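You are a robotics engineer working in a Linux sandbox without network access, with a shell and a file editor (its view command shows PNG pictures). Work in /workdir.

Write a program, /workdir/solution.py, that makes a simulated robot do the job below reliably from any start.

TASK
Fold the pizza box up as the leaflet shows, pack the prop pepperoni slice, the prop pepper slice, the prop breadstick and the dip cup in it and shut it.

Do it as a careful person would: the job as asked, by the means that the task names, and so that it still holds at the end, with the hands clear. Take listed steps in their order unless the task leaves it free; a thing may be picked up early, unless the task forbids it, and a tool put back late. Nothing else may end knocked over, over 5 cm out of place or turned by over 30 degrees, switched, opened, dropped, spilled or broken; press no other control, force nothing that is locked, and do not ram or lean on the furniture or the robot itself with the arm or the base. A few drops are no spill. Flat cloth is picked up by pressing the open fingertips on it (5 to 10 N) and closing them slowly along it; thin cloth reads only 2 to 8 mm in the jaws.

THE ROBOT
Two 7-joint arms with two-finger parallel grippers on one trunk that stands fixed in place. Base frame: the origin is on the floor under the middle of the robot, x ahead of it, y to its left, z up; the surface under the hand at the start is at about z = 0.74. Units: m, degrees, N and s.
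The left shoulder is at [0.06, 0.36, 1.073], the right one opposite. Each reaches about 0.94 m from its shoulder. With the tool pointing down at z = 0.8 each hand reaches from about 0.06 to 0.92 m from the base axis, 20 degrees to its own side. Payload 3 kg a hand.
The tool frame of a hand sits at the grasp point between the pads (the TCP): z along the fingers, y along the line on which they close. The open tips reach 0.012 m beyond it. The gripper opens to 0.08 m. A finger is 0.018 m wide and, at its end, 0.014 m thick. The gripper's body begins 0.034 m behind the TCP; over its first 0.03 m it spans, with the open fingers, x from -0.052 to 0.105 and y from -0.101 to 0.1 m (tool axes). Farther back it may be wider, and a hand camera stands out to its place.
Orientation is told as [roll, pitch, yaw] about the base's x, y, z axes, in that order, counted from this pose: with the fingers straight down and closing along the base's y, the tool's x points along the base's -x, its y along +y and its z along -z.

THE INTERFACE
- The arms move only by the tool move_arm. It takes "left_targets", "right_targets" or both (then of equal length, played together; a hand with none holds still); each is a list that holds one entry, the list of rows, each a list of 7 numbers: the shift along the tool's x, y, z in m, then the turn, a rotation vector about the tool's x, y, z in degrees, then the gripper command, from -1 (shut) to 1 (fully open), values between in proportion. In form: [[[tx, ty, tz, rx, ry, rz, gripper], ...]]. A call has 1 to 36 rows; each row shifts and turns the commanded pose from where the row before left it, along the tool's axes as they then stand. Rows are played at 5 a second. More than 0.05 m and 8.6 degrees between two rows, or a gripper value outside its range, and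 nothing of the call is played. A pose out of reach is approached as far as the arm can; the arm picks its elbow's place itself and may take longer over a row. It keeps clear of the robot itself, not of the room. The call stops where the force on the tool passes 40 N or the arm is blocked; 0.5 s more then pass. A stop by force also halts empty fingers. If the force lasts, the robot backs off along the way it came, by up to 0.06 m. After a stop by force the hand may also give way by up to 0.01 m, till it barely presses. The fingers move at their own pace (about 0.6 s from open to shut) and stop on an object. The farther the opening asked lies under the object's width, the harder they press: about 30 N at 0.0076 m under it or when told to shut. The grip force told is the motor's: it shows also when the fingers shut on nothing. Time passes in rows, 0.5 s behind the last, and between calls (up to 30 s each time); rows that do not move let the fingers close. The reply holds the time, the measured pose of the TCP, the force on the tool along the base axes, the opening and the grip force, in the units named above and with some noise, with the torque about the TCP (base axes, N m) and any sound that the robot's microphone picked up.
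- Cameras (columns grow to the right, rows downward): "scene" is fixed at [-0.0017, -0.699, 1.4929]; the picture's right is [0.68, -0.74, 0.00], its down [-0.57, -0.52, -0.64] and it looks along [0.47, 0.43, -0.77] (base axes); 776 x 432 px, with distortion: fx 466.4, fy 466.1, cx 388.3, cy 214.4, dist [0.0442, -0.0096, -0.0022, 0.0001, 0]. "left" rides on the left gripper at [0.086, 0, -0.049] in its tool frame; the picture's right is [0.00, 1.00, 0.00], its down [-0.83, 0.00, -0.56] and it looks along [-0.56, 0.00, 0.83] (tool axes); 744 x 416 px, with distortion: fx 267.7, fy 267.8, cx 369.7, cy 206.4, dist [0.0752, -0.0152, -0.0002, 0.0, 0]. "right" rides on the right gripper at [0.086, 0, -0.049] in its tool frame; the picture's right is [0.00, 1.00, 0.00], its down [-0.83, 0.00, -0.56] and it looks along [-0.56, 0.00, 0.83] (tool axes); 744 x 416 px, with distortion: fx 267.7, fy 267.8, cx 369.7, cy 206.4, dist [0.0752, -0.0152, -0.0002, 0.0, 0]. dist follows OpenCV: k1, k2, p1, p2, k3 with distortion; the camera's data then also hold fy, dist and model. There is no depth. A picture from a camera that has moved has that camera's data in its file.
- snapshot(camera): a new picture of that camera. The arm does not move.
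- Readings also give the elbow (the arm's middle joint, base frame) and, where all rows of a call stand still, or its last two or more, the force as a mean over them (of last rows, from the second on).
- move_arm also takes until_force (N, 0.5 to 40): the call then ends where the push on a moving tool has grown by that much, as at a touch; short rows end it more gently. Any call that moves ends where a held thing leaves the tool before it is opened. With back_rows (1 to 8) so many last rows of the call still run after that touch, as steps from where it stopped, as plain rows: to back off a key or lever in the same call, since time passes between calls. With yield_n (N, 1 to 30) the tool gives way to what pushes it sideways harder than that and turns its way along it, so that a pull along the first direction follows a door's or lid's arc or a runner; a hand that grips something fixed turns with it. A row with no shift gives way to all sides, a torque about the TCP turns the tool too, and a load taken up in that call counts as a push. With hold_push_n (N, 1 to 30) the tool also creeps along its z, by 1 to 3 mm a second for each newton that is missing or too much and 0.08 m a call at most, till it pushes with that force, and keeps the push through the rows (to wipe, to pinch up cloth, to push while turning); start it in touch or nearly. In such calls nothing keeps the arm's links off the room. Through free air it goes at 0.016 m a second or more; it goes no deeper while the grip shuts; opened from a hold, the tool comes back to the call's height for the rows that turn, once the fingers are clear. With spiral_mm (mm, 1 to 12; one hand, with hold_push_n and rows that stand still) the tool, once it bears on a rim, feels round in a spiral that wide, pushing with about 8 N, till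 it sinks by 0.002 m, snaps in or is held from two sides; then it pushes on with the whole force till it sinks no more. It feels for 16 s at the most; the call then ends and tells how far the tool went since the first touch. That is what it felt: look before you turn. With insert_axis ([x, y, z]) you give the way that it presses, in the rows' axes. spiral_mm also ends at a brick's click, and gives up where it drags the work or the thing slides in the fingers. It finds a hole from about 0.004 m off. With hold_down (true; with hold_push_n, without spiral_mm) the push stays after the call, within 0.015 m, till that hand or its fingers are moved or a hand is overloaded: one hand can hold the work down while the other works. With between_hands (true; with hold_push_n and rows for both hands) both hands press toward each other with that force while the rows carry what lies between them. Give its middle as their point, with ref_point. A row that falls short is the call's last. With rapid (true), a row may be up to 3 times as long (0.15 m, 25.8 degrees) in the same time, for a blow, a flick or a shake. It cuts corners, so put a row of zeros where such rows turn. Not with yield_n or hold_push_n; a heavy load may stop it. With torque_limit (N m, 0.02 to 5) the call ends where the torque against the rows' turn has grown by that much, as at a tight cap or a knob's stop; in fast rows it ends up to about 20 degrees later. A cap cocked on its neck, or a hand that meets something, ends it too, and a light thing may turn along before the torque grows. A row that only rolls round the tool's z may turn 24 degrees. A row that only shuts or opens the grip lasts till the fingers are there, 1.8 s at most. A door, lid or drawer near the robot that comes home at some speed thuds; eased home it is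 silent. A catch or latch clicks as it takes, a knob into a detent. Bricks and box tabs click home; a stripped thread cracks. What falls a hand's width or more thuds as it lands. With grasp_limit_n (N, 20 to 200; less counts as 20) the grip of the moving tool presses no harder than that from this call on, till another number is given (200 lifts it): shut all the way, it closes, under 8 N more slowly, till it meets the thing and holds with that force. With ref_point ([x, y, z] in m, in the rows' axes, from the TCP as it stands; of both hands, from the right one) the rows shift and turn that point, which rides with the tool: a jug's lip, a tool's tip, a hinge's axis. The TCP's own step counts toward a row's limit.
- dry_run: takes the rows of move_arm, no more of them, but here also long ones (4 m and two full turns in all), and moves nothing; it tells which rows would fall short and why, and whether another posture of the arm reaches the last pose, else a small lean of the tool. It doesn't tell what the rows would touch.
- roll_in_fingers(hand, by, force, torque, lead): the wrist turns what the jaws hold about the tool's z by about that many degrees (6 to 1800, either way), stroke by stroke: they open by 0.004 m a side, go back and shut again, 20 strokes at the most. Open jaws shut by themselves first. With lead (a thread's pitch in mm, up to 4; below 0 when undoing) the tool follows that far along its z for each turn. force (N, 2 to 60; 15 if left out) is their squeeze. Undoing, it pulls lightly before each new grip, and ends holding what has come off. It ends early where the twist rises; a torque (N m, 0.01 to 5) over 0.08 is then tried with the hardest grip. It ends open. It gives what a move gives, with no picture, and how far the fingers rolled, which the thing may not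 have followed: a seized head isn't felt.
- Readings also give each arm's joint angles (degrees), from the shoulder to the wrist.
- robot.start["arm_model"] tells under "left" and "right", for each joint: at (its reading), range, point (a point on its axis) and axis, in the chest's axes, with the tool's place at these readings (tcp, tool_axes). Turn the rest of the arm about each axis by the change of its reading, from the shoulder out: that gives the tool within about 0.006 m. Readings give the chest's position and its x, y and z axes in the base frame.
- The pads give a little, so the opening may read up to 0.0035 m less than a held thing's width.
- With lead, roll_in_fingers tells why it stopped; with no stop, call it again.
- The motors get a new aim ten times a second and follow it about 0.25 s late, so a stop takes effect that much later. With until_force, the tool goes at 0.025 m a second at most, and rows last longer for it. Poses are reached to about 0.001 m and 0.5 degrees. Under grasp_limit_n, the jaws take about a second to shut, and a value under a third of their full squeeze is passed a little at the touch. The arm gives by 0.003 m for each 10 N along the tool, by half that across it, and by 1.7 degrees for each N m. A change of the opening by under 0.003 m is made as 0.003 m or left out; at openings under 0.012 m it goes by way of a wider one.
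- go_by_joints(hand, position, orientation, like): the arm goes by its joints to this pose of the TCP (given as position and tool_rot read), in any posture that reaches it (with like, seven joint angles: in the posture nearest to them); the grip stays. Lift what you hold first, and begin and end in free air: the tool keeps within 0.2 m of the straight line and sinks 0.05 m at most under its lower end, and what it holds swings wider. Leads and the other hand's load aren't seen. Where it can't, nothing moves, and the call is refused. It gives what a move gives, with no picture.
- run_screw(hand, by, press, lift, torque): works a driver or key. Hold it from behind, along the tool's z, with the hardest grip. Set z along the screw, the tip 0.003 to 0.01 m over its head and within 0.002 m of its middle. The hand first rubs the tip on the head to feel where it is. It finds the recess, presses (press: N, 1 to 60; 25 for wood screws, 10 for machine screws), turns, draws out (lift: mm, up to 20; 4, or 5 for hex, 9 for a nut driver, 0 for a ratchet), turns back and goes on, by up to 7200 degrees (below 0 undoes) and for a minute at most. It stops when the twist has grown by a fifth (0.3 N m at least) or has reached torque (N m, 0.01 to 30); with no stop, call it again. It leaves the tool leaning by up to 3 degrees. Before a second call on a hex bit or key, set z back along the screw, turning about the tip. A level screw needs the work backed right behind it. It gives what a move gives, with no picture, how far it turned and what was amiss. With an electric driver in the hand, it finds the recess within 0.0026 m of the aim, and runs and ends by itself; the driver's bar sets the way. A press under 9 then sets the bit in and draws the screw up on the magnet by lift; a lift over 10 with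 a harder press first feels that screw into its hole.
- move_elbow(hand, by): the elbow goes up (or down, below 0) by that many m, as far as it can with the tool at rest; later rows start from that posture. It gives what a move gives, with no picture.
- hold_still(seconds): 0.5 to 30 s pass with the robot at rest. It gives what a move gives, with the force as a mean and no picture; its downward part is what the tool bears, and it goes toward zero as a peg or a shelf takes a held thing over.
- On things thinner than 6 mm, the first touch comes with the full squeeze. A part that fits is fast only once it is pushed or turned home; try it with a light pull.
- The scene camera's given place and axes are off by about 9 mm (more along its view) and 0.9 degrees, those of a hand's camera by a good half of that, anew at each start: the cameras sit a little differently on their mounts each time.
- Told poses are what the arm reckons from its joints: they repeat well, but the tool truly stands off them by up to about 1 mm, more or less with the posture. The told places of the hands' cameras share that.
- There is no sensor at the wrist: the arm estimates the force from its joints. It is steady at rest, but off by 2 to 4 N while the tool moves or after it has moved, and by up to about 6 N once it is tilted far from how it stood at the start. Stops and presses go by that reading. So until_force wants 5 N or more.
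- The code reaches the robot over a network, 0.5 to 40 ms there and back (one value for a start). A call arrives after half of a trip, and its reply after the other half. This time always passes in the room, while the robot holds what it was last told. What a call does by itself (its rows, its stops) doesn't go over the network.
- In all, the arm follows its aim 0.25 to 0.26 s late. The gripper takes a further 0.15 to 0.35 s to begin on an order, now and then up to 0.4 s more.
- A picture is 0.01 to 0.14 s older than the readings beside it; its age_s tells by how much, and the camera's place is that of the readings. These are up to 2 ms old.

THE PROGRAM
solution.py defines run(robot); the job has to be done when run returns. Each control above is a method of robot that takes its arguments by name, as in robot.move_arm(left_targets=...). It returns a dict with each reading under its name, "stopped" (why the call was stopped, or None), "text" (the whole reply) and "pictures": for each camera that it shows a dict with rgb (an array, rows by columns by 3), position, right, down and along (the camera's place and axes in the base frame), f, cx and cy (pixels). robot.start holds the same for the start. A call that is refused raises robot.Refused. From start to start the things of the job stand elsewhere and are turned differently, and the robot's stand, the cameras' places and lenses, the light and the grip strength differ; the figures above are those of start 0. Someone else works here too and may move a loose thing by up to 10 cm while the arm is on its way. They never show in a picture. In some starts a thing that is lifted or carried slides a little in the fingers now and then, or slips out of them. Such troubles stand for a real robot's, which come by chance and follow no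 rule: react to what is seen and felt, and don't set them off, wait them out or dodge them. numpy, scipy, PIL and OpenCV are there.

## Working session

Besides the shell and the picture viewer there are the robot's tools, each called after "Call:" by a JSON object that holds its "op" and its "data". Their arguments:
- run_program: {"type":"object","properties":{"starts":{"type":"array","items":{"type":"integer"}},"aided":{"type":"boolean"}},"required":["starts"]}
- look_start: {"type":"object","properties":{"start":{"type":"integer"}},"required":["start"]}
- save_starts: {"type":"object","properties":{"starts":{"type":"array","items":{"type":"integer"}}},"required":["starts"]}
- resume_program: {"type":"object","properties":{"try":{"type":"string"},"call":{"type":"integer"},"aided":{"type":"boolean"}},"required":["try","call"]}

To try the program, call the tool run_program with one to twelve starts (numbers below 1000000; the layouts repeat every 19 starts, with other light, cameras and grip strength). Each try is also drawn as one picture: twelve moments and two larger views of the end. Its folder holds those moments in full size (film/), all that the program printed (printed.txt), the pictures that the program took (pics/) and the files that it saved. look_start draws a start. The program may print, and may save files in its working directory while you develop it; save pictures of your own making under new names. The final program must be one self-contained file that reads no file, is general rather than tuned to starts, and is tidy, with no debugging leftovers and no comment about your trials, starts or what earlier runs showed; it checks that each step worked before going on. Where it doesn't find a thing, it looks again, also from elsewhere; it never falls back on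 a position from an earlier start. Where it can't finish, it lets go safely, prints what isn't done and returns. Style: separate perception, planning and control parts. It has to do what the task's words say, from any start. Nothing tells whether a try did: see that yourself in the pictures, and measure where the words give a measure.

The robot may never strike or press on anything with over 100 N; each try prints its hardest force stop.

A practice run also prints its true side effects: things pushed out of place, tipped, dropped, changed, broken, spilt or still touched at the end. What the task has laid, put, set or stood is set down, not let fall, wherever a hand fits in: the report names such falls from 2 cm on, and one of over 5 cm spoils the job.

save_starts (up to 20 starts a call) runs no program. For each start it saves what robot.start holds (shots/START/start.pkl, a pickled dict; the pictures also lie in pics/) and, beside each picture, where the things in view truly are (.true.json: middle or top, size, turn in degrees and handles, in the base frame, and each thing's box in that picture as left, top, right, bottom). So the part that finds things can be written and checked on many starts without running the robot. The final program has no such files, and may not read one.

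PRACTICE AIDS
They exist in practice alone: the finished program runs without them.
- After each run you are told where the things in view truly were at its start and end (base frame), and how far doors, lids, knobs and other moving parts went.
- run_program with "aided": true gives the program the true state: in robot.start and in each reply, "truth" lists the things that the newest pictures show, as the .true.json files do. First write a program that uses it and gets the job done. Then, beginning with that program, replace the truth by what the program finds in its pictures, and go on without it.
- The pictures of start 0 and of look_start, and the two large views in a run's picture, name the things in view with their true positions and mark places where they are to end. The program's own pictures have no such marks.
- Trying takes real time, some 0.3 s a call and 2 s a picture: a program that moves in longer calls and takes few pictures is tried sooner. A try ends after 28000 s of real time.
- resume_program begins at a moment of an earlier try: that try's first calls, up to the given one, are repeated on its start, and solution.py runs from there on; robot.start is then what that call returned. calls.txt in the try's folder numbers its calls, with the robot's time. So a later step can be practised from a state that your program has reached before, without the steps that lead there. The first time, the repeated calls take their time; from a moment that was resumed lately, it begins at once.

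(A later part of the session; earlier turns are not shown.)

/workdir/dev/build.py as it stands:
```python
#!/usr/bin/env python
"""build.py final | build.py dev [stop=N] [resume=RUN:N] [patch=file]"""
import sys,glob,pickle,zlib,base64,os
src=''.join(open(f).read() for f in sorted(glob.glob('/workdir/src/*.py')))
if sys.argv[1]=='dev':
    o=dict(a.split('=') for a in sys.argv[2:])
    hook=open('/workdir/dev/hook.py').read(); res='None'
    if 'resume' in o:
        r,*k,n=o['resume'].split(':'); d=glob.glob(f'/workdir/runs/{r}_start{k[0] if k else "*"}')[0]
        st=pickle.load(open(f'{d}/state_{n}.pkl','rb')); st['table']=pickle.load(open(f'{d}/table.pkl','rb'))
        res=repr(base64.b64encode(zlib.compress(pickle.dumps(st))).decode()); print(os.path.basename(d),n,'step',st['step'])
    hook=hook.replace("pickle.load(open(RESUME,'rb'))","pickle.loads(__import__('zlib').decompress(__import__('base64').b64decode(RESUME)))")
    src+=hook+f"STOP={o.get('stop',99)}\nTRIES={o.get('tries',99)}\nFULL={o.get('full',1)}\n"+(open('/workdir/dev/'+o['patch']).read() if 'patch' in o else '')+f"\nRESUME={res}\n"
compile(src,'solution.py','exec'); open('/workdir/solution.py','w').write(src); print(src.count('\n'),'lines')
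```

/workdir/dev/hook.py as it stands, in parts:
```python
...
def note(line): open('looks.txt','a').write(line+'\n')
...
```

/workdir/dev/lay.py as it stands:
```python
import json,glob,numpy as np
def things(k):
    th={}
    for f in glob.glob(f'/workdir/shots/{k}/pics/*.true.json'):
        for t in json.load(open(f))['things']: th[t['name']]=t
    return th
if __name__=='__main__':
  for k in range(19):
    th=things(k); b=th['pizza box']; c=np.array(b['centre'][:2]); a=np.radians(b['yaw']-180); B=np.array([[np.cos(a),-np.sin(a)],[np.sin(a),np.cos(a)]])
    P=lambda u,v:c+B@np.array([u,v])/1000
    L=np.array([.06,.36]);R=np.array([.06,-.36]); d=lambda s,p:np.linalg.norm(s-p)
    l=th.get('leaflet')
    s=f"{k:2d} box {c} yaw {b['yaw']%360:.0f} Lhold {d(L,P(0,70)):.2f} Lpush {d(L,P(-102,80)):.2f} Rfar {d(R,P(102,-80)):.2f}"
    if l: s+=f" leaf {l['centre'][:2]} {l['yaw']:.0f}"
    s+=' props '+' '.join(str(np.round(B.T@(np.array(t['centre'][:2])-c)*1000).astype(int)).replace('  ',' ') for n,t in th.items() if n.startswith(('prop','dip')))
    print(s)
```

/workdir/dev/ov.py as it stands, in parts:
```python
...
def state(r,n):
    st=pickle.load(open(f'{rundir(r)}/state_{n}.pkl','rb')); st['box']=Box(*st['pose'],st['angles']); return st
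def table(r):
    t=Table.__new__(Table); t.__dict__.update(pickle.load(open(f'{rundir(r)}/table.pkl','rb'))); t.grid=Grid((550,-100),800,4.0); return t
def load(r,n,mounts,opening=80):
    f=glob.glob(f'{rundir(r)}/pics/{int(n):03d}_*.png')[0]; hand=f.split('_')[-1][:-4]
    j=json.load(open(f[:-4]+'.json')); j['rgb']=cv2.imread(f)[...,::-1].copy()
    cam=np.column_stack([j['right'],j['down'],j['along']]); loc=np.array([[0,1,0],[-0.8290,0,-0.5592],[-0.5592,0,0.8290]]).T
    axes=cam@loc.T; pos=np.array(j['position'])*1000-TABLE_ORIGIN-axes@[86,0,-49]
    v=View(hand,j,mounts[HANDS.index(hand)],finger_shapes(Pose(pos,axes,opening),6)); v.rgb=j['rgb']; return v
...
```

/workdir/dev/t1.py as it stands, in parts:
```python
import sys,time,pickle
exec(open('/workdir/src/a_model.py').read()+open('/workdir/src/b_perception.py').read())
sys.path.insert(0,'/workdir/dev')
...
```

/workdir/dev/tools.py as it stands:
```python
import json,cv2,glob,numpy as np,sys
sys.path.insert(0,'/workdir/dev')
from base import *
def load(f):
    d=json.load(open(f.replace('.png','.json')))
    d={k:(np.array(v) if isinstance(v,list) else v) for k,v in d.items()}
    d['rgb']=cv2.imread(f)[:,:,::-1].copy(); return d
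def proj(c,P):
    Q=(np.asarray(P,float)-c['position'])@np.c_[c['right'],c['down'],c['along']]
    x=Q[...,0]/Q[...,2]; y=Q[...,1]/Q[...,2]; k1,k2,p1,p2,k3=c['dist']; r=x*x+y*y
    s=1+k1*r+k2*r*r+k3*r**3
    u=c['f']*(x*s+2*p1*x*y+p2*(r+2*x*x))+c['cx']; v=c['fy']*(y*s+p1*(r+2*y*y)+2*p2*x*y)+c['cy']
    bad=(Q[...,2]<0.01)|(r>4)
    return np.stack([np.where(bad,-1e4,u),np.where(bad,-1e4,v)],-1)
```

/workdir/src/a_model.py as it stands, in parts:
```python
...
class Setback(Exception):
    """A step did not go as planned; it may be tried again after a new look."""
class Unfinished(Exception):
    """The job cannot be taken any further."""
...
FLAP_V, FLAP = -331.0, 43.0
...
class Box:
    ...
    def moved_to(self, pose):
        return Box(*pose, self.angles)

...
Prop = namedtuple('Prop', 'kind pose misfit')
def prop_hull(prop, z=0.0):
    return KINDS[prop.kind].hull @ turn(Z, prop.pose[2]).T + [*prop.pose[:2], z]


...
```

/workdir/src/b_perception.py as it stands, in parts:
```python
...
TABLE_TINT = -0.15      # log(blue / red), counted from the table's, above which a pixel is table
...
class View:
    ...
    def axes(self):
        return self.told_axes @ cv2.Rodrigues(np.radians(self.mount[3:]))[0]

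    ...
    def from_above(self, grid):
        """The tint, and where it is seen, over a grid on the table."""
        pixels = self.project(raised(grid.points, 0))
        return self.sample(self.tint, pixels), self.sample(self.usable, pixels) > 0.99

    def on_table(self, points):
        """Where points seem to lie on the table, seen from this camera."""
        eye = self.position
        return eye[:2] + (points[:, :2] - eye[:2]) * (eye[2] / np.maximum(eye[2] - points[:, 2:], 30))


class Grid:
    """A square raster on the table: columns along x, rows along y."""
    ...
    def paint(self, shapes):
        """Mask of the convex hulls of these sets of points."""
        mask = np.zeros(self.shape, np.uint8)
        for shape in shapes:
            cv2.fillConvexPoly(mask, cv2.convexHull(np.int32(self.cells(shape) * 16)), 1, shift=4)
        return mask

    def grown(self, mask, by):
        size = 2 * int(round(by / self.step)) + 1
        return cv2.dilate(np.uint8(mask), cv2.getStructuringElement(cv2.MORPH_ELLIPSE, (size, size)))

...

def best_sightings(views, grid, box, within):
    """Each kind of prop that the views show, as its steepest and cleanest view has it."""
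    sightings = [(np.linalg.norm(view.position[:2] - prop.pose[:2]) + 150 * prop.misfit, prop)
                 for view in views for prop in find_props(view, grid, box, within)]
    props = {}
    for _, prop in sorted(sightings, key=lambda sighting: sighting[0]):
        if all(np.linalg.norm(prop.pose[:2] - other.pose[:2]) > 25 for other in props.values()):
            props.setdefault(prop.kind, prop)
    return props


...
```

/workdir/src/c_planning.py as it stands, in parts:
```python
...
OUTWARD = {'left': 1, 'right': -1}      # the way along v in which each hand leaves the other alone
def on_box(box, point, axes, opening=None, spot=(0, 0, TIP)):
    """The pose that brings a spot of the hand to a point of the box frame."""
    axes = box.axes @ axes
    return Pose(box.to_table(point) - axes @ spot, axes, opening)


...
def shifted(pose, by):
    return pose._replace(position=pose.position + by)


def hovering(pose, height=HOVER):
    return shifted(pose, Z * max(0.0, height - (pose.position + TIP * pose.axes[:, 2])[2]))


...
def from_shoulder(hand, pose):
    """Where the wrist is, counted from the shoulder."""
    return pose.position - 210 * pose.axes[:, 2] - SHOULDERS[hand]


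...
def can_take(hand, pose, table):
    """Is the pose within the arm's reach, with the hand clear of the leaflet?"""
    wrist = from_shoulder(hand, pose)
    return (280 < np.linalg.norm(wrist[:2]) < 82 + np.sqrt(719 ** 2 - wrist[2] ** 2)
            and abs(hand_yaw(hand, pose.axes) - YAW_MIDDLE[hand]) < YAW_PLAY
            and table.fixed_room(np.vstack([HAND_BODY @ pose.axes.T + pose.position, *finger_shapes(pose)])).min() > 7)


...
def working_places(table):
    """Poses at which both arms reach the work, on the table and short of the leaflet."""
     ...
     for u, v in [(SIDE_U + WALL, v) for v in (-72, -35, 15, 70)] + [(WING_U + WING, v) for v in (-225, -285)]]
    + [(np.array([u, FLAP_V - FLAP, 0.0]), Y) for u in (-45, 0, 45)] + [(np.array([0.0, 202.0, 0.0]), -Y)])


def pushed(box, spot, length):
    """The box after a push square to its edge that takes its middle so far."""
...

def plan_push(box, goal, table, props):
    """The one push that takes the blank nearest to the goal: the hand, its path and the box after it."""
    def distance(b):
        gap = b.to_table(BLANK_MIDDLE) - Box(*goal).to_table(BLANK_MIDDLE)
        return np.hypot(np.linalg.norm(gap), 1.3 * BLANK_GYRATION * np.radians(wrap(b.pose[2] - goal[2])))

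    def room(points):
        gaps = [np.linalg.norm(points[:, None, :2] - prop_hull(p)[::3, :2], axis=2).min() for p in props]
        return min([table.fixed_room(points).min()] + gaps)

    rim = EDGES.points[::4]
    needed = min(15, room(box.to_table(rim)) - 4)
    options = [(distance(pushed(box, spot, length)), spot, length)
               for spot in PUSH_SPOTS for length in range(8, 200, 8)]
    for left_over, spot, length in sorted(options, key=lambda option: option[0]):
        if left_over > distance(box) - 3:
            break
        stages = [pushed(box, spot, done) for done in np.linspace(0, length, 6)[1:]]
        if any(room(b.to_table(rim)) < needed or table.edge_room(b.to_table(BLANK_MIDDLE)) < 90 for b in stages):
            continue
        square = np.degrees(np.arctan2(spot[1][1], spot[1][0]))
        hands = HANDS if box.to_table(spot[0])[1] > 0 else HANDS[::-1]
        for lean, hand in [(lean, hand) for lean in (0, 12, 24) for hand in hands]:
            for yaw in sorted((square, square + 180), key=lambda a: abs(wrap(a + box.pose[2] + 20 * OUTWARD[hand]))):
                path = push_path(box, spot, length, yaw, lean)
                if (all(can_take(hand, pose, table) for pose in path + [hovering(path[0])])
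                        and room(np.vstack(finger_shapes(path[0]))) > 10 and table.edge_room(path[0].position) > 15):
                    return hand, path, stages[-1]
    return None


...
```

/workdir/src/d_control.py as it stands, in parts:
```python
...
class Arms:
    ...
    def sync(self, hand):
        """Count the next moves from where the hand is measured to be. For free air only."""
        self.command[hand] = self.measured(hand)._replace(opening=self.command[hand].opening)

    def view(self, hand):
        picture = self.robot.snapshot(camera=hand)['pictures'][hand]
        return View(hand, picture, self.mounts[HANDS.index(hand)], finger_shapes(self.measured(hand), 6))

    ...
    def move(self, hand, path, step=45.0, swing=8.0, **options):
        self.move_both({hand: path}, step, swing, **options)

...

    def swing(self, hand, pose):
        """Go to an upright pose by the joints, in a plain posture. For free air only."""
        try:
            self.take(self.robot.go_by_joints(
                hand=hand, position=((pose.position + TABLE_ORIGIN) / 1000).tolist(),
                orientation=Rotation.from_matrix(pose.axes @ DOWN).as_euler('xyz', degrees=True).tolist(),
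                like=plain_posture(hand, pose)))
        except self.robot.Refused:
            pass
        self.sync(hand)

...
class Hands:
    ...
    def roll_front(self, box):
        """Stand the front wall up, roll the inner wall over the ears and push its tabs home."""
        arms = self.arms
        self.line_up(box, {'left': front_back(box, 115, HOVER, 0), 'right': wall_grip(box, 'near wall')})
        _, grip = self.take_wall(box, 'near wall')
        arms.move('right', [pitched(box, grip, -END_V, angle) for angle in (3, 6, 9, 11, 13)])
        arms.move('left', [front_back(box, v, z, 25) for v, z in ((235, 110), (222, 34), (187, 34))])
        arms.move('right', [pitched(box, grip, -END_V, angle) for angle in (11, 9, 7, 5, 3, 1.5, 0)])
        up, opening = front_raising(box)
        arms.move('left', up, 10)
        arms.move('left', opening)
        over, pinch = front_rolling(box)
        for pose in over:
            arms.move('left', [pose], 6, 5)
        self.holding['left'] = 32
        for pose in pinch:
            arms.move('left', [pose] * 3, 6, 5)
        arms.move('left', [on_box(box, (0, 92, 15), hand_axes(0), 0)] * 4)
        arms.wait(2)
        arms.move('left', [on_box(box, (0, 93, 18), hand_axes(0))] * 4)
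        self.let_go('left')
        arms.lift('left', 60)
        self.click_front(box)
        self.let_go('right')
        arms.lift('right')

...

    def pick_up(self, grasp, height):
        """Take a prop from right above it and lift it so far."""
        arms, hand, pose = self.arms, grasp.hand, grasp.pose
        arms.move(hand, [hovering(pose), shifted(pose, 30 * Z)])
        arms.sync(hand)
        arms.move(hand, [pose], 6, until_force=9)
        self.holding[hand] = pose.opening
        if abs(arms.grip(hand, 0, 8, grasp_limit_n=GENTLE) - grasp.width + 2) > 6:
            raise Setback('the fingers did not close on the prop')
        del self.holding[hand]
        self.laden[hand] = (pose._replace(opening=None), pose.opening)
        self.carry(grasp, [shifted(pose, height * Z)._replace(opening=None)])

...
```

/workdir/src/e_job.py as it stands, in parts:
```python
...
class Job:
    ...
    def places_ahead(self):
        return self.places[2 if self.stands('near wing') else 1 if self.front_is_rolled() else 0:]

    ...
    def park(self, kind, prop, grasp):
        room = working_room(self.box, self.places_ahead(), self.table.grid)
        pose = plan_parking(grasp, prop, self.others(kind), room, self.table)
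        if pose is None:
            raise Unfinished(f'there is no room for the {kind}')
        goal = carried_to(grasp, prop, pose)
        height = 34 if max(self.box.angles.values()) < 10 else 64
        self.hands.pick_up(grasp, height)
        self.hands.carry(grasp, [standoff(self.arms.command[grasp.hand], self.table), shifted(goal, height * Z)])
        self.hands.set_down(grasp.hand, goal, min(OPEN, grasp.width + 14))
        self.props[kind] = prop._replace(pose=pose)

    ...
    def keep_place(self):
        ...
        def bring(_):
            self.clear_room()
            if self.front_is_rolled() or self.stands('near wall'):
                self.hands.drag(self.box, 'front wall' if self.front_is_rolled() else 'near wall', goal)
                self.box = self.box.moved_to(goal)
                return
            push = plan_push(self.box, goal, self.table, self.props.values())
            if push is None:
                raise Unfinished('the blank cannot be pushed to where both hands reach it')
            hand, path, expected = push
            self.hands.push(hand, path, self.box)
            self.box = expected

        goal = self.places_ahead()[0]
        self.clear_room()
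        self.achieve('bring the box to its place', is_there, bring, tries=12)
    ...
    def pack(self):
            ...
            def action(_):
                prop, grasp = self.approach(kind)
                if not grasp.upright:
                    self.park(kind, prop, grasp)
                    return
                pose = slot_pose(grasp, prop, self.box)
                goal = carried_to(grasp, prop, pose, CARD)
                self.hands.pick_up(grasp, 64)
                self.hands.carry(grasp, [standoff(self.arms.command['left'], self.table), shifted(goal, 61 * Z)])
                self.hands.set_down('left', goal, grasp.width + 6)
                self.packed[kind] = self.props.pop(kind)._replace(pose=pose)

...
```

```bash
cd /workdir; cat dev/tab.py dev/ov.py; cat dev/t4.py | head -60; python dev/lay.py | cut -c1-170; nproc; free -g | head -2
```

```text
from tools import *
import pickle
half=[(0,201),(34,201),(36,205),(65,205),(67,201),(85,201),(88,152),(131,152),(141,132),(142.7,95),(142.7,-95),(141,-132),(131,-152),(88,-152),(110,-165),(129,-200),(129,-308),(88,-327),(82,-331),(71,-374),(0,-374)]
OUTL=np.array(half+[(-u,v) for u,v in half[::-1]])
tiles=[]; r=0.004
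for i in range(19):
    s=pickle.load(open(f'/workdir/shots/{i}/start.pkl','rb'))
    th={}
    for f in glob.glob(f'/workdir/shots/{i}/pics/*.true.json'):
        for t in json.load(open(f))['things']: th[t['name']]=t
    xs=np.arange(1.1,0.15,-r); ys=np.arange(0.6,-0.9,-r)
    Yg,Xg=np.meshgrid(ys,xs); P=np.stack([Xg,Yg,0*Xg+0.74],-1)
    c=s['pictures']['scene']; m=proj(c,P).astype(np.float32)
    im=cv2.remap(c['rgb'][:,:,::-1].copy(),m[...,0],m[...,1],cv2.INTER_LINEAR)
    px=lambda Q:np.int32(np.c_[(0.6-Q[:,1])/r,(1.1-Q[:,0])/r])
    b=th['pizza box']; cv2.polylines(im,[px(OUTL/1000@rot(Z,b['yaw']-180)[:2,:2].T+b['centre'][:2])],True,(0,0,255),1)
    cv2.polylines(im,[px(OUTL/1000+[0.5,-0.12])],True,(0,255,0),1)
    for n,t in th.items():
        if n.startswith(('prop','dip','leaf')):
            a,bb=np.array(t['size'][:2])/2
            cv2.polylines(im,[px(np.array([[a,bb],[a,-bb],[-a,-bb],[-a,bb]])@rot(Z,t['yaw'])[:2,:2].T+t['centre'][:2])],True,(0,255,255),1)
    cv2.putText(im,str(i),(5,20),0,0.7,(0,0,255),2)
    tiles.append(im)
tiles.append(0*tiles[0])
cv2.imwrite('/workdir/v/a.png',np.vstack([np.hstack(tiles[j:j+4]) for j in range(0,20,4)]))
"""ov.py RUN STATE pic... : load views, helper for overlays"""
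import sys,glob,json,pickle,cv2,numpy as np
G={}
exec(''.join(open(f).read() for f in sorted(glob.glob('/workdir/src/*.py'))),G); globals().update({k:v for k,v in G.items() if not k.startswith('__')})
np.set_printoptions(precision=1,suppress=True,linewidth=200)
def rundir(r): return glob.glob(f'/workdir/runs/{r.split(":")[0]}_start{r.split(":")[1] if ":" in r else "*"}')[0]
def state(r,n):
    st=pickle.load(open(f'{rundir(r)}/state_{n}.pkl','rb')); st['box']=Box(*st['pose'],st['angles']); return st
def table(r):
    t=Table.__new__(Table); t.__dict__.update(pickle.load(open(f'{rundir(r)}/table.pkl','rb'))); t.grid=Grid((550,-100),800,4.0); return t
def load(r,n,mounts,opening=80):
    f=glob.glob(f'{rundir(r)}/pics/{int(n):03d}_*.png')[0]; hand=f.split('_')[-1][:-4]
    j=json.load(open(f[:-4]+'.json')); j['rgb']=cv2.imread(f)[...,::-1].copy()
    cam=np.column_stack([j['right'],j['down'],j['along']]); loc=np.array([[0,1,0],[-0.8290,0,-0.5592],[-0.5592,0,0.8290]]).T
    axes=cam@loc.T; pos=np.array(j['position'])*1000-TABLE_ORIGIN-axes@[86,0,-49]
    v=View(hand,j,mounts[HANDS.index(hand)],finger_shapes(Pose(pos,axes,opening),6)); v.rgb=j['rgb']; return v
def overlay(v,box,scale=3,crop=None,reach=2.5):
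    im=cv2.resize(v.rgb[...,::-1],None,fx=scale,fy=scale,interpolation=cv2.INTER_CUBIC)
    e=EDGES.visible(v,box)
    if e:
        off,found=measure_edges(v,e,reach)
        for p,f,o in zip(e.pixels,found,off): cv2.circle(im,tuple(np.int32((p+0.5)*scale)),1,(0,200,0) if f and abs(o)<1.3 else (0,0,255),-1)
        if crop is None:
            lo,hi=e.pixels.min(0)-12,e.pixels.max(0)+12; crop=(*np.maximum(lo,0),*hi)
    if crop is not None:
        a=np.int32(np.array(crop)*scale); im=im[a[1]:a[3],a[0]:a[2]]
    return im
def save(ims,f='/workdir/v/a.png',w=1500):
    h=max(i.shape[0] for i in ims); im=np.hstack([cv2.copyMakeBorder(i,0,h-i.shape[0],0,4,0) for i in ims])
    if im.shape[1]>w: im=cv2.resize(im,None,fx=w/im.shape[1],fy=w/im.shape[1],interpolation=cv2.INTER_AREA)
    cv2.imwrite(f,im)
from t1 import *
import t1,collections
D=collections.defaultdict(list)
for k in range(19):
  s=pickle.load(open(f'/workdir/shots/{k}/start.pkl','rb')); th=things(k); b=th['pizza box']
  for h in HANDS:
    v=View(h,s['pictures'][h],np.zeros(6),fingers_of(s['pictures'][h]))
    for p in find_props(v,Grid((550,150),450,1.5),Box(b['centre'][0]*1000,b['centre'][1]*1000,b['yaw']-180)):
        n,tt=min(((n,x) for n,x in th.items() if n.startswith(('prop','dip'))),key=lambda x:np.linalg.norm(np.array(x[1]['centre'][:2])*1000-p.pose[:2]))
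        top=np.array([(x,y,16) for x in np.arange(-20,21,1.0) for y in np.arange(-29,30,1.0)]); g=v.sample(v.greenness,v.project(top@turn(Z,p.pose[2]).T+raised(p.pose[:2],0)))
        D[n].append((p.misfit,wrap(p.pose[2]-tt['yaw'],180),np.linalg.norm(np.array(tt['centre'][:2])*1000-p.pose[:2]),*np.percentile(g,[25,50,90])))
for n,d in D.items(): print(n,len(d)); print(np.percentile(d,[0,10,50,90,100],axis=0).T)
 0 box [ 0.456 -0.199] yaw 151 Lhold 0.66 Lpush 0.56 Rfar 0.45 leaf [0.853, -0.268] -86 props [-208 371] [ 64 343] [ -3 412] [-223 227]
 1 box [ 0.555 -0.224] yaw 174 Lhold 0.72 Lpush 0.64 Rfar 0.59 props [-30 390] [121 325] [-44 277] [133 474]
 2 box [ 0.619 -0.096] yaw 175 Lhold 0.68 Lpush 0.59 Rfar 0.68 props [212 371] [-10 292] [ 44 448] [-172 313]
 3 box [ 0.643 -0.117] yaw 150 Lhold 0.75 Lpush 0.64 Rfar 0.64 props [-310 207] [-210 370] [-116 472] [-327 362]
 4 box [ 0.577 -0.093] yaw 178 Lhold 0.65 Lpush 0.56 Rfar 0.64 props [-23 481] [105 284] [-85 293] [-224 328]
 5 box [ 0.52  -0.373] yaw 148 Lhold 0.84 Lpush 0.74 Rfar 0.52 props [-202 513] [-92 272] [-305 340] [-80 444]
 6 box [ 0.645 -0.218] yaw 179 Lhold 0.78 Lpush 0.69 Rfar 0.69 props [-160 225] [234 302] [-48 308] [ 70 292]
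 7 box [ 0.631 -0.15 ] yaw 182 Lhold 0.72 Lpush 0.64 Rfar 0.69 props [-14 360] [ 94 282] [-152 424] [ 95 433]
 8 box [ 0.645 -0.125] yaw 214 Lhold 0.69 Lpush 0.66 Rfar 0.75 props [153 236] [337 135] [255 53] [289 223]
 9 box [ 0.561 -0.149] yaw 212 Lhold 0.65 Lpush 0.62 Rfar 0.66 props [319 42] [225 99] [305 228] [153 202]
10 box [ 0.468 -0.335] yaw 182 Lhold 0.75 Lpush 0.69 Rfar 0.52 props [140 362] [ 6 379] [201 458] [262 362]
11 box [ 0.685 -0.244] yaw 178 Lhold 0.82 Lpush 0.74 Rfar 0.72 props [-124 412] [ 97 505] [-20 253] [ 76 412]
12 box [ 0.569 -0.284] yaw 141 Lhold 0.81 Lpush 0.71 Rfar 0.54 props [-270 255] [-80 289] [-66 439] [-306 413]
13 box [ 0.43  -0.162] yaw 190 Lhold 0.58 Lpush 0.53 Rfar 0.50 props [128 448] [171 249] [379 306] [349 155]
14 box [ 0.553 -0.274] yaw 191 Lhold 0.74 Lpush 0.69 Rfar 0.61 props [-163 397] [ 11 397] [ 82 248] [174 467]
15 box [ 0.593 -0.225] yaw 178 Lhold 0.74 Lpush 0.66 Rfar 0.63 props [ 97 496] [ 46 271] [-115 273] [ 26 388]
16 box [ 0.546 -0.208] yaw 133 Lhold 0.75 Lpush 0.65 Rfar 0.50 props [-189 206] [-87 273] [-132 372] [-245  34]
17 box [ 0.636 -0.1  ] yaw 164 Lhold 0.71 Lpush 0.61 Rfar 0.67 props [ 17 332] [121 437] [-43 498] [-196 414]
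18 box [ 0.524 -0.144] yaw 190 Lhold 0.63 Lpush 0.56 Rfar 0.60 props [388 263] [252 258] [255 17] [239 133]
2
               total        used        free      shared  buff/cache   available
Mem:               3           0           3           0           0           3
```

```bash
cd /workdir; cat > dev/push_sim.py <<'E'
"""push_sim.py RUN:START STATE : simulate the pushes of lay_out with the model (with noise)"""
from ov import *
def sim(r,n,seed,verbose=False):
    st=state(r,n); t=table(r); box=st['box']; props=[Prop(*p) for p in st['props'].values()]; goal=working_places(t)[0]; rng=np.random.default_rng(seed)
    for i in range(12):
        if np.all(np.abs(box.pose-goal)<[14,18,4]): return i
        p=plan_push(box,goal,t,props)
        if p is None: return f'none@{box.pose}'
        hand,path,exp=p; d=exp.pose-box.pose
        if verbose: print(hand,path[0].position,path[-1].position,'lean',round(np.degrees(np.arccos(-path[0].axes[2,2]))),exp.pose)
        box=box.moved_to(exp.pose+(seed>0)*rng.normal(size=3)*[0.1*np.linalg.norm(d[:2])+1,0.1*np.linalg.norm(d[:2])+1,0.25*abs(d[2])+0.03*np.linalg.norm(d[:2])])
    return 'many'
if __name__=='__main__':
    print(sim(sys.argv[1],sys.argv[2],0,True),[sim(sys.argv[1],sys.argv[2],s) for s in range(1,9)])
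E
python - <<'E'
import re
p='/workdir/src/c_planning.py'; s=open(p).read()
s=s.replace('''    """Is the pose within the arm's reach, with the hand clear of the leaflet?"""
    wrist = from_shoulder(hand, pose)
    return (280 < np.linalg.norm(wrist[:2]) < 82 + np.sqrt(719 ** 2 - wrist[2] ** 2)
''','''    """Is the pose within the arm's reach, with the arm clear of the trunk and the hand of the leaflet?"""
    wrist = from_shoulder(hand, pose)
    return (280 < np.linalg.norm(wrist[:2]) < 82 + np.sqrt(719 ** 2 - wrist[2] ** 2)
            and -OUTWARD[hand] * wrist[1] < 2 * wrist[0]
''')
open(p,'w').write(s)
E
cd dev; python push_sim.py 079:0 103;  python push_sim.py 079:0 126; grep -h "push" ../runs/07*/trace.txt | awk '{print $2,$4,$5,$6,$7,$8}' | head -0; grep -n "^13[0-9] " ../runs/079_start0/trace.txt | cut -c1-520
```

```text
right [ 300.9 -562.2   12. ] [ 379.3 -490.8   12. ] lean 0 [ 480.2 -119.   -21.9]
right [ 260.3 -273.1   13.3] [ 341.6 -329.9   13.3] lean 24 [ 506.  -125.9   -8.1]
right [ 450.6 -517.    12. ] [ 455.7 -481.    12. ] lean 0 [ 509.3 -102.2   -8.1]
right [ 661.3 -196.4   12. ] [ 617.4 -187.6   12. ] lean 0 [476.  -97.8  -7. ]
right [ 472.7 -495.3   12. ] [ 493.  -450.3   12. ] lean 0 [474.4 -65.5  -3.9]
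5 [4, 5, 6, 4, 4, 7, 5, 6]
right [ 259.5 -266.2   13.3] [ 339.8 -324.4   13.3] lean 24 [ 507.7 -123.2   -9. ]
right [680.4 -79.8  12. ] [624.2 -52.9  12. ] lean 0 [ 471.6 -120.1   -1.1]
right [ 464.4 -515.    12. ] [ 465.5 -454.6   12. ] lean 0 [472.5 -72.1  -1.1]
3 [3, 4, 4, 4, 4, 4, 3, 4]
58:131 hover:1194 t=126 l [ 232.5 -320.2  141.5] F[-0.3  0.8  0.7] w0.0 r [ 399.5 -540.3  300. ] F[-0.6 -1.9 -0.4] w79.6 J[ 46 46 38 88 -32 56 70] [ 5 -31 -32 150 -18 59 -13] 
59:134 push:1238 t=127 l [ 233.  -320.6   37.7] F[-1.1  0.1  2.1] w0.0 r [ 399.4 -540.4  300. ] F[-0.7 -2.   0. ] w79.6 J[ 50 56 32 86 -36 48 72] [ 5 -31 -32 150 -18 59 -13] left hand out of reach, approached as far as the arm can: row 3 (row 3: the arm would meet the robot's body; short by 0.006 m and 0.0 degrees)
60:136 draw_out:1226 t=129 l [ 232.3 -320.4  142.5] F[1.1 1.4 0.6] w0.0 r [ 399.5 -540.4  300. ] F[-0.1 -1.8 -0.7] w79.6 J[ 46 46 38 88 -32 56 70] [ 5 -31 -32 150 -18 59 -13] 
61:138 draw_out:1228 t=131 l [ 232.7 -200.3  141.8] F[ 0.8 -0.3  1.5] w0.0 r [ 399.6 -540.5  299.8] F[ 0.1 -2.3 -0.7] w79.6 J[ 32 29 42 118 -29 43 69] [ 5 -31 -32 150 -18 59 -13] 
```

```bash
cd /workdir; python - <<'E'
def sub(p,a,b):
    s=open(p).read(); assert s.count(a)==1,(p,a,s.count(a)); open(p,'w').write(s.replace(a,b))
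c='/workdir/src/c_planning.py'; d='/workdir/src/d_control.py'; e='/workdir/src/e_job.py'; b='/workdir/src/b_perception.py'
sub(c,'''def plan_push(box, goal, table, props):
    """The one push that takes the blank nearest to the goal: the hand, its path and the box after it."""
''','''def plan_push(box, goal, table, props, avoid=()):
    """The one push that takes the blank nearest to the goal, other than by these pairs of hand and spot."""
''')
sub(c,'''    options = [(distance(pushed(box, spot, length)), spot, length)
               for spot in PUSH_SPOTS for length in range(8, 200, 8)]
    for left_over, spot, length in sorted(options, key=lambda option: option[0]):
        if left_over > distance(box) - 3:
            break
''','''    options = [(distance(pushed(box, spot, length)), index, length)
               for index, spot in enumerate(PUSH_SPOTS) for length in range(8, 200, 8)]
    for left_over, index, length in sorted(options):
        if left_over > distance(box) - 3:
            break
        spot = PUSH_SPOTS[index]
''')
sub(c,'''for lean in (0, 12, 24) for hand in hands]:''','''for lean in (0, 12, 24) for hand in hands if (hand, index) not in avoid]:''')
sub(c,'''                    return hand, path, stages[-1]
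''','''                    return Push(hand, index, path, stages[-1])
''')
sub(c,'''    + [(np.array([u, FLAP_V - FLAP, 0.0]), Y) for u in (-45, 0, 45)] + [(np.array([0.0, 202.0, 0.0]), -Y)])
''','''    + [(np.array([u, FLAP_V - FLAP, 0.0]), Y) for u in (-45, 0, 45)] + [(np.array([0.0, 202.0, 0.0]), -Y)])
Push = namedtuple('Push', 'hand spot path result')
''')
sub(e,'''            push = plan_push(self.box, goal, self.table, self.props.values())
            if push is None:
                raise Unfinished('the blank cannot be pushed to where both hands reach it')
            hand, path, expected = push
            self.hands.push(hand, path, self.box)
            self.box = expected

        goal = self.places_ahead()[0]
''','''            scene = self.box, goal, self.table, self.props.values()
            push = plan_push(*scene, failed) or plan_push(*scene)
            if push is None:
                raise Unfinished('the blank cannot be pushed to where both hands reach it')
            failed.append((push.hand, push.spot))
            self.hands.push(push.hand, push.path, self.box)
            failed.pop()
            self.box = push.result

        goal, failed = self.places_ahead()[0], []
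''')
sub(d,'''    def swing(self, hand, pose):
''','''    def knead(self, hand, pose):
        """Ease the fingers to a pose on card that gives way, which the robot may take for a lost load."""
        try:
            self.move(hand, [pose] * 3, 6, 5)
        except Setback as setback:
            if 'left the tool' not in str(setback):
                raise

    def swing(self, hand, pose):
''')
sub(d,'''            arms.move('left', [pose] * 3, 6, 5)
        arms.move('left', [on_box(box, (0, 92, 15)''','''            arms.knead('left', pose)
        arms.move('left', [on_box(box, (0, 92, 15)''')
sub(d,'''    def pick_up(self, grasp, height):
        """Take a prop from right above it and lift it so far."""
        arms, hand, pose = self.arms, grasp.hand, grasp.pose
        arms.move(hand, [hovering(pose), shifted(pose, 30 * Z)])
        arms.sync(hand)
''','''    def pick_up(self, prop, grasp, height):
        """Take a prop from right above it and lift it so far."""
        arms, hand, pose = self.arms, grasp.hand, grasp.pose
        arms.move(hand, [hovering(pose)] + [shifted(pose, 30 * Z)] * 2)
        if filled_share(arms.view(hand), prop) < 0.85:
            raise Setback('the prop is not where it was seen')
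        arms.sync(hand)
''')
sub(e,'self.hands.pick_up(grasp, height)','self.hands.pick_up(prop, grasp, height)')
sub(e,'self.hands.pick_up(grasp, 64)','self.hands.pick_up(prop, grasp, 64)')
sub(b,'''def best_sightings(''','''def filled_share(view, prop):
    """How much of the place where a prop should stand shows something other than the table."""
    grid = Grid(prop.pose, 110, 1.5)
    tint, usable = view.from_above(grid)
    inside = usable & (grid.grown(1 - grid.paint([view.on_table(prop_hull(prop))]), 5) == 0)
    return np.sum(tint[inside] < TABLE_TINT) / max(1, inside.sum())


def best_sightings(''')
sub('/workdir/dev/push_sim.py','hand,path,exp=p','hand,_,path,exp=p')
E
cat > dev/p_data.py <<'E'
def PATCH(job,spy):
    global filled_share
    fs=filled_share
    def fs2(v,p):
        r=fs(v,p); note(f'  filled #{spy.n} {p.kind[:9]} {r:.2f}'); return r
    filled_share=fs2
    sd=job.hands.set_down; ca=job.hands.carry
    def ca2(grasp,path):
        ca(grasp,path); job.arms.view(grasp.hand)
    job.hands.carry=ca2
    def sd2(hand,pose,opening):
        sd(hand,pose,opening); job.arms.view(hand)
    job.hands.set_down=sd2
E
grep -n "stopped" runs/079_start1/calls.txt | head -3; sed -n 453,454p runs/079_start1/calls.txt | cut -c1-300; python dev/build.py dev patch=p_data.py
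```

```text
453 448.9 s move_arm
454 448.9 s dry_run
1911 lines
```

```bash
cd /workdir; cat runs/079_start1/printed.txt | cut -c1-200
```

```text
clear the props away: stopped in row 5 (left hand): the force on the tool changed by as much as was asked; the commanded pose now lies on the row's line, as far along as the tool got
lock the front wall: stopped in row 3 (left hand): the held thing left the tool; the commanded pose is now the measured one
ALL DONE
clicks 2 cpu 27 real 1333s
```

Call:
{"op": "run_program", "data": {"starts": [0,4,5,6,7,8,9,10,11,12,13,14], "aided": true}}

```text
start 0: the program ran to its end; ended at 848 s after 934 calls; force stops 4, the hardest at 53 N; side effects: none; picture: runs/080_start0/film.png
truly, at the start (base frame, m): pizza box middle [0.456, -0.199, 0.741], turned 151.0 degrees; prop pepperoni slice middle [0.454, 0.226, 0.751], turned 161.0 degrees; pizza box inside top [0.455, -0.2, 0.743], turned 151.0 degrees; prop pepper slice middle [0.678, 0.07, 0.751], turned 87.0 degrees; prop breadstick middle [0.653, 0.163, 0.751], turned 122.0 degrees; dip cup middle [0.371, 0.108, 0.753], turned -60.0 degrees; pizza box left front ear middle [0.618, -0.15, 0.741], turned to -0.0 degrees (shut 90.0, open 0.0); pizza box left side middle [0.558, -0.256, 0.741], turned to 0.0 degrees (shut 90.0, open 0.0); pizza box front wall middle [0.516, -0.092, 0.741], turned to -0.0 degrees (shut 90.0, open 0.0); pizza box wall top middle [0.53, -0.067, 0.741], turned to -0.0 degrees (shut 90.0, open 0.0); pizza box inner wall middle [0.544, -0.043, 0.741], turned to 0.0 degrees (shut 90.0, open 0.0); leaflet middle [0.853, -0.268, 0.873], turned -86.0 degrees; pizza box left back ear middle [0.498, -0.362, 0.741], turned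 to 0.0 degrees (shut 90.0, open 0.0); pizza box back wall middle [0.395, -0.305, 0.741], turned to -0.0 degrees (shut 90.0, open 0.0); pizza box right front ear middle [0.414, -0.035, 0.741], turned to -0.0 degrees (shut 90.0, open 0.0); pizza box right side middle [0.353, -0.141, 0.741], turned to 0.0 degrees (shut 90.0, open 0.0)
truly, at the end (base frame, m): pizza box middle [0.483, -0.095, 0.741], turned 178.0 degrees; prop pepperoni slice middle [0.312, 0.224, 0.751], turned 175.0 degrees; pizza box inside top [0.483, -0.096, 0.743], turned 178.0 degrees; prop pepper slice middle [0.678, 0.07, 0.751], turned 87.0 degrees; prop breadstick middle [0.682, 0.195, 0.751], turned 168.0 degrees; dip cup middle [0.266, 0.123, 0.753], turned -60.0 degrees; pizza box right lid wing middle [0.366, -0.333, 0.742], turned to 0.3 degrees (shut 90.0, open 0.0); pizza box wall top middle [0.488, 0.034, 0.785], turned to 32.5 degrees (shut 90.0, open 0.0); pizza box inner wall middle [0.487, 0.011, 0.799], turned to 71.5 degrees (shut 90.0, open 0.0); pizza box lid middle [0.473, -0.334, 0.741], turned to -0.0 degrees (shut 90.0, open 0.0); pizza box right back ear middle [0.414, -0.185, 0.769], turned to 89.5 degrees (shut 90.0, open 0.0); pizza box right front ear middle [0.422, 0.002, 0.769], turned to 87.5 degrees (shut 90.0, open 0.0); pizza box lid flap middle [0.469, -0.446, 0.742], turned to 0.0 degrees (shut 90.0, open 0.0); pizza box front wall middle [0.487, 0.018, 0.762], turned to 51.9 degrees (shut 90.0, open 0.0); pizza box back wall middle [0.478, -0.217, 0.741], turned to 0.0 degrees (shut 90.0, open 0.0); pizza box left back ear middle [0.545, -0.191, 0.77], turned to 88.8 degrees (shut 90.0, open 0.0)
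truly, parts that move: pizza box left front ear turns from 90 (shut) to 0 (open) degrees: -0 at the start, -11.6 to 145.9 on the way, 86.5 at the end; pizza box left side turns from 90 (shut) to 0 (open) degrees: 0 at the start, -0.1 to 140.2 on the way, 83 at the end; pizza box front wall turns from 90 (shut) to 0 (open) degrees: -0 at the start, -0 to 91.3 on the way, 51.9 at the end; pizza box wall top turns from 90 (shut) to 0 (open) degrees: -0 at the start, -0 to 58.4 on the way, 32.5 at the end; pizza box inner wall turns from 90 (shut) to 0 (open) degrees: 0 at the start, -0.1 to 123.3 on the way, 71.5 at the end; pizza box left back ear turns from 90 (shut) to 0 (open) degrees: 0 at the start, -11.5 to 150.2 on the way, 88.8 at the end; pizza box back wall turns from 90 (shut) to 0 (open) degrees: -0 at the start, -0.9 to 12.4 on the way, 0 at the end; pizza box right front ear turns from 90 (shut) to 0 (open) degrees: -0 at the start, -18.5 to 147.6 on the way, 87.5 at the end
clear the props away: the prop met something on its way down
clear the props away: a pose was out of reach
bring the box to its place: a pose was out of reach
bring the box to its place: a pose was out of reach
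lock the front wall: stopped in row 2 (left hand): the force on the tool passed its limit at 40 N (the readings are from after the stop); the commanded pose is now the measured one
lock the front wall: stopped in row 2 (left hand): the force on the tool passed its limit at 53 N (the readings are from after the stop); the commanded pose is now the measured one
lock the front wall: stopped in row 2 (left hand): the force on the tool passed its limit at 41 N (the readings are from after the stop); the commanded pose is now the measured one
lock the front wall: stopped in row 2 (left hand): the force on the tool passed its limit at 47 N (the readings are from after the stop); the commanded pose is now the measured one
STOPPED fold the front wall : could not lock the front wall
clicks 0 cpu 26 real 1183s

start 4: the program ran to its end; ended at 866 s after 828 calls; force stops 0; side effects: none; picture: runs/080_start4/film.png
truly, at the start (base frame, m): pizza box middle [0.577, -0.093, 0.741], turned 178.0 degrees; prop pepperoni slice middle [0.571, 0.389, 0.751], turned 32.0 degrees; pizza box inside top [0.577, -0.095, 0.743], turned 178.0 degrees; prop pepper slice middle [0.692, 0.187, 0.751], turned -151.0 degrees; prop breadstick middle [0.502, 0.203, 0.751], turned -101.0 degrees; dip cup middle [0.365, 0.243, 0.753], turned 131.0 degrees; pizza box right side middle [0.46, -0.09, 0.741], turned to 0.0 degrees (shut 90.0, open 0.0); pizza box right back ear middle [0.457, -0.211, 0.741], turned to 0.0 degrees (shut 90.0, open 0.0); pizza box back wall middle [0.574, -0.215, 0.741], turned to -0.0 degrees (shut 90.0, open 0.0); pizza box right front ear middle [0.463, 0.033, 0.741], turned to -0.0 degrees (shut 90.0, open 0.0); pizza box front wall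 middle [0.58, 0.029, 0.741], turned to -0.0 degrees (shut 90.0, open 0.0); pizza box right lid wing middle [0.463, -0.333, 0.741], turned to 0.0 degrees (shut 90.0, open 0.0); pizza box left side middle [0.694, -0.096, 0.741], turned to 0.0 degrees (shut 90.0, open 0.0); pizza box lid middle [0.57, -0.332, 0.741], turned to 0.0 degrees (shut 90.0, open 0.0); pizza box left back ear middle [0.691, -0.218, 0.741], turned to 0.0 degrees (shut 90.0, open 0.0); pizza box wall top middle [0.581, 0.058, 0.741], turned to -0.0 degrees (shut 90.0, open 0.0)
truly, at the end (base frame, m): pizza box middle [0.491, 0.098, 0.741], turned -177.0 degrees; pizza box wall top middle [0.486, 0.191, 0.793], turned to 84.0 degrees (shut 90.0, open 0.0); pizza box right front ear middle [0.424, 0.188, 0.767], turned to 89.6 degrees (shut 90.0, open 0.0); pizza box lid flap middle [0.487, 0.183, 0.774], turned to 87.8 degrees (shut 90.0, open 0.0); pizza box front wall middle [0.486, 0.194, 0.767], turned to 89.5 degrees (shut 90.0, open 0.0); pizza box inner wall middle [0.487, 0.187, 0.768], turned to 95.1 degrees (shut 90.0, open 0.0); pizza box lid middle [0.492, 0.091, 0.794], turned to 91.8 degrees (shut 90.0, open 0.0); pizza box right lid wing middle [0.407, 0.09, 0.774], turned to 95.3 degrees (shut 90.0, open 0.0); pizza box right side middle [0.4, 0.093, 0.767], turned to 89.7 degrees (shut 90.0, open 0.0); pizza box left side middle [0.583, 0.103, 0.767], turned to 89.5 degrees (shut 90.0, open 0.0); pizza box right back ear middle [0.434, 0.001, 0.767], turned to 89.4 degrees (shut 90.0, open 0.0); pizza box back wall middle [0.497, 0.0, 0.767], turned to 87.5 degrees (shut 90.0, open 0.0)
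truly, parts that move: pizza box right side turns from 90 (shut) to 0 (open) degrees: 0 at the start, 0 to 142.6 on the way, 89.7 at the end; pizza box right back ear turns from 90 (shut) to 0 (open) degrees: 0 at the start, -18 to 151.2 on the way, 89.4 at the end; pizza box back wall turns from 90 (shut) to 0 (open) degrees: -0 at the start, -0.8 to 90.5 on the way, 87.5 at the end; pizza box right front ear turns from 90 (shut) to 0 (open) degrees: -0 at the start, -18.1 to 147.2 on the way, 89.6 at the end; pizza box front wall turns from 90 (shut) to 0 (open) degrees: -0 at the start, -0 to 91.4 on the way, 89.5 at the end; pizza box right lid wing turns from 90 (shut) to 0 (open) degrees: 0 at the start, 0 to 159.9 on the way, 95.3 at the end; pizza box left side turns from 90 (shut) to 0 (open) degrees: 0 at the start, 0 to 139.6 on the way, 89.5 at the end; pizza box lid turns from 90 (shut) to 0 (open) degrees: 0 at the start, -1.6 to 91.8 on the way, 91.8 at the end
ALL DONE
clicks 2 cpu 23 real 1206s

start 5: the program ran to its end; ended at 955 s after 958 calls; force stops 1, the hardest at 40 N; side effects: none; picture: runs/080_start5/film.png
truly, at the start (base frame, m): pizza box middle [0.52, -0.373, 0.741], turned 148.0 degrees; prop pepperoni slice middle [0.62, 0.169, 0.751], turned 20.0 degrees; pizza box inside top [0.519, -0.375, 0.743], turned 148.0 degrees; prop pepper slice middle [0.586, -0.094, 0.751], turned -122.0 degrees; prop breadstick middle [0.442, 0.077, 0.751], turned 30.0 degrees; dip cup middle [0.687, 0.046, 0.753], turned 55.0 degrees; pizza box right side middle [0.42, -0.312, 0.741], turned to 0.0 degrees (shut 90.0, open 0.0); pizza box right front ear middle [0.484, -0.208, 0.741], turned to -0.0 degrees (shut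 90.0, open 0.0); pizza box front wall middle [0.584, -0.269, 0.741], turned to -0.0 degrees (shut 90.0, open 0.0); pizza box wall top middle [0.599, -0.245, 0.741], turned to -0.0 degrees (shut 90.0, open 0.0); pizza box right back ear middle [0.356, -0.415, 0.741], turned to 0.0 degrees (shut 90.0, open 0.0); pizza box inner wall middle [0.614, -0.22, 0.741], turned to 0.0 degrees (shut 90.0, open 0.0); pizza box back wall middle [0.456, -0.477, 0.741], turned to -0.0 degrees (shut 90.0, open 0.0); pizza box left side middle [0.619, -0.435, 0.741], turned to 0.0 degrees (shut 90.0, open 0.0); pizza box left front ear middle [0.684, -0.33, 0.741], turned to -0.0 degrees (shut 90.0, open 0.0); pizza box left back ear middle [0.555, -0.538, 0.741], turned to 0.0 degrees (shut 90.0, open 0.0)
truly, at the end (base frame, m): pizza box middle [0.487, 0.091, 0.741], turned -178.0 degrees; pizza box wall top middle [0.485, 0.184, 0.793], turned to 83.8 degrees (shut 90.0, open 0.0); pizza box right front ear middle [0.422, 0.182, 0.767], turned to 89.6 degrees (shut 90.0, open 0.0); pizza box front wall middle [0.484, 0.188, 0.767], turned to 89.5 degrees (shut 90.0, open 0.0); pizza box inner wall middle [0.485, 0.18, 0.768], turned to 95.4 degrees (shut 90.0, open 0.0); pizza box lid flap middle [0.485, 0.177, 0.765], turned to 87.3 degrees (shut 90.0, open 0.0); pizza box lid middle [0.487, 0.085, 0.789], turned to 92.8 degrees (shut 90.0, open 0.0); pizza box right lid wing middle [0.402, 0.085, 0.769], turned to 94.9 degrees (shut 90.0, open 0.0); pizza box right side middle [0.396, 0.088, 0.767], turned to 89.5 degrees (shut 90.0, open 0.0); pizza box left side middle [0.579, 0.093, 0.767], turned to 89.5 degrees (shut 90.0, open 0.0); pizza box right back ear middle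 [0.427, -0.004, 0.767], turned to 89.6 degrees (shut 90.0, open 0.0); pizza box back wall middle [0.49, -0.006, 0.767], turned to 89.2 degrees (shut 90.0, open 0.0)
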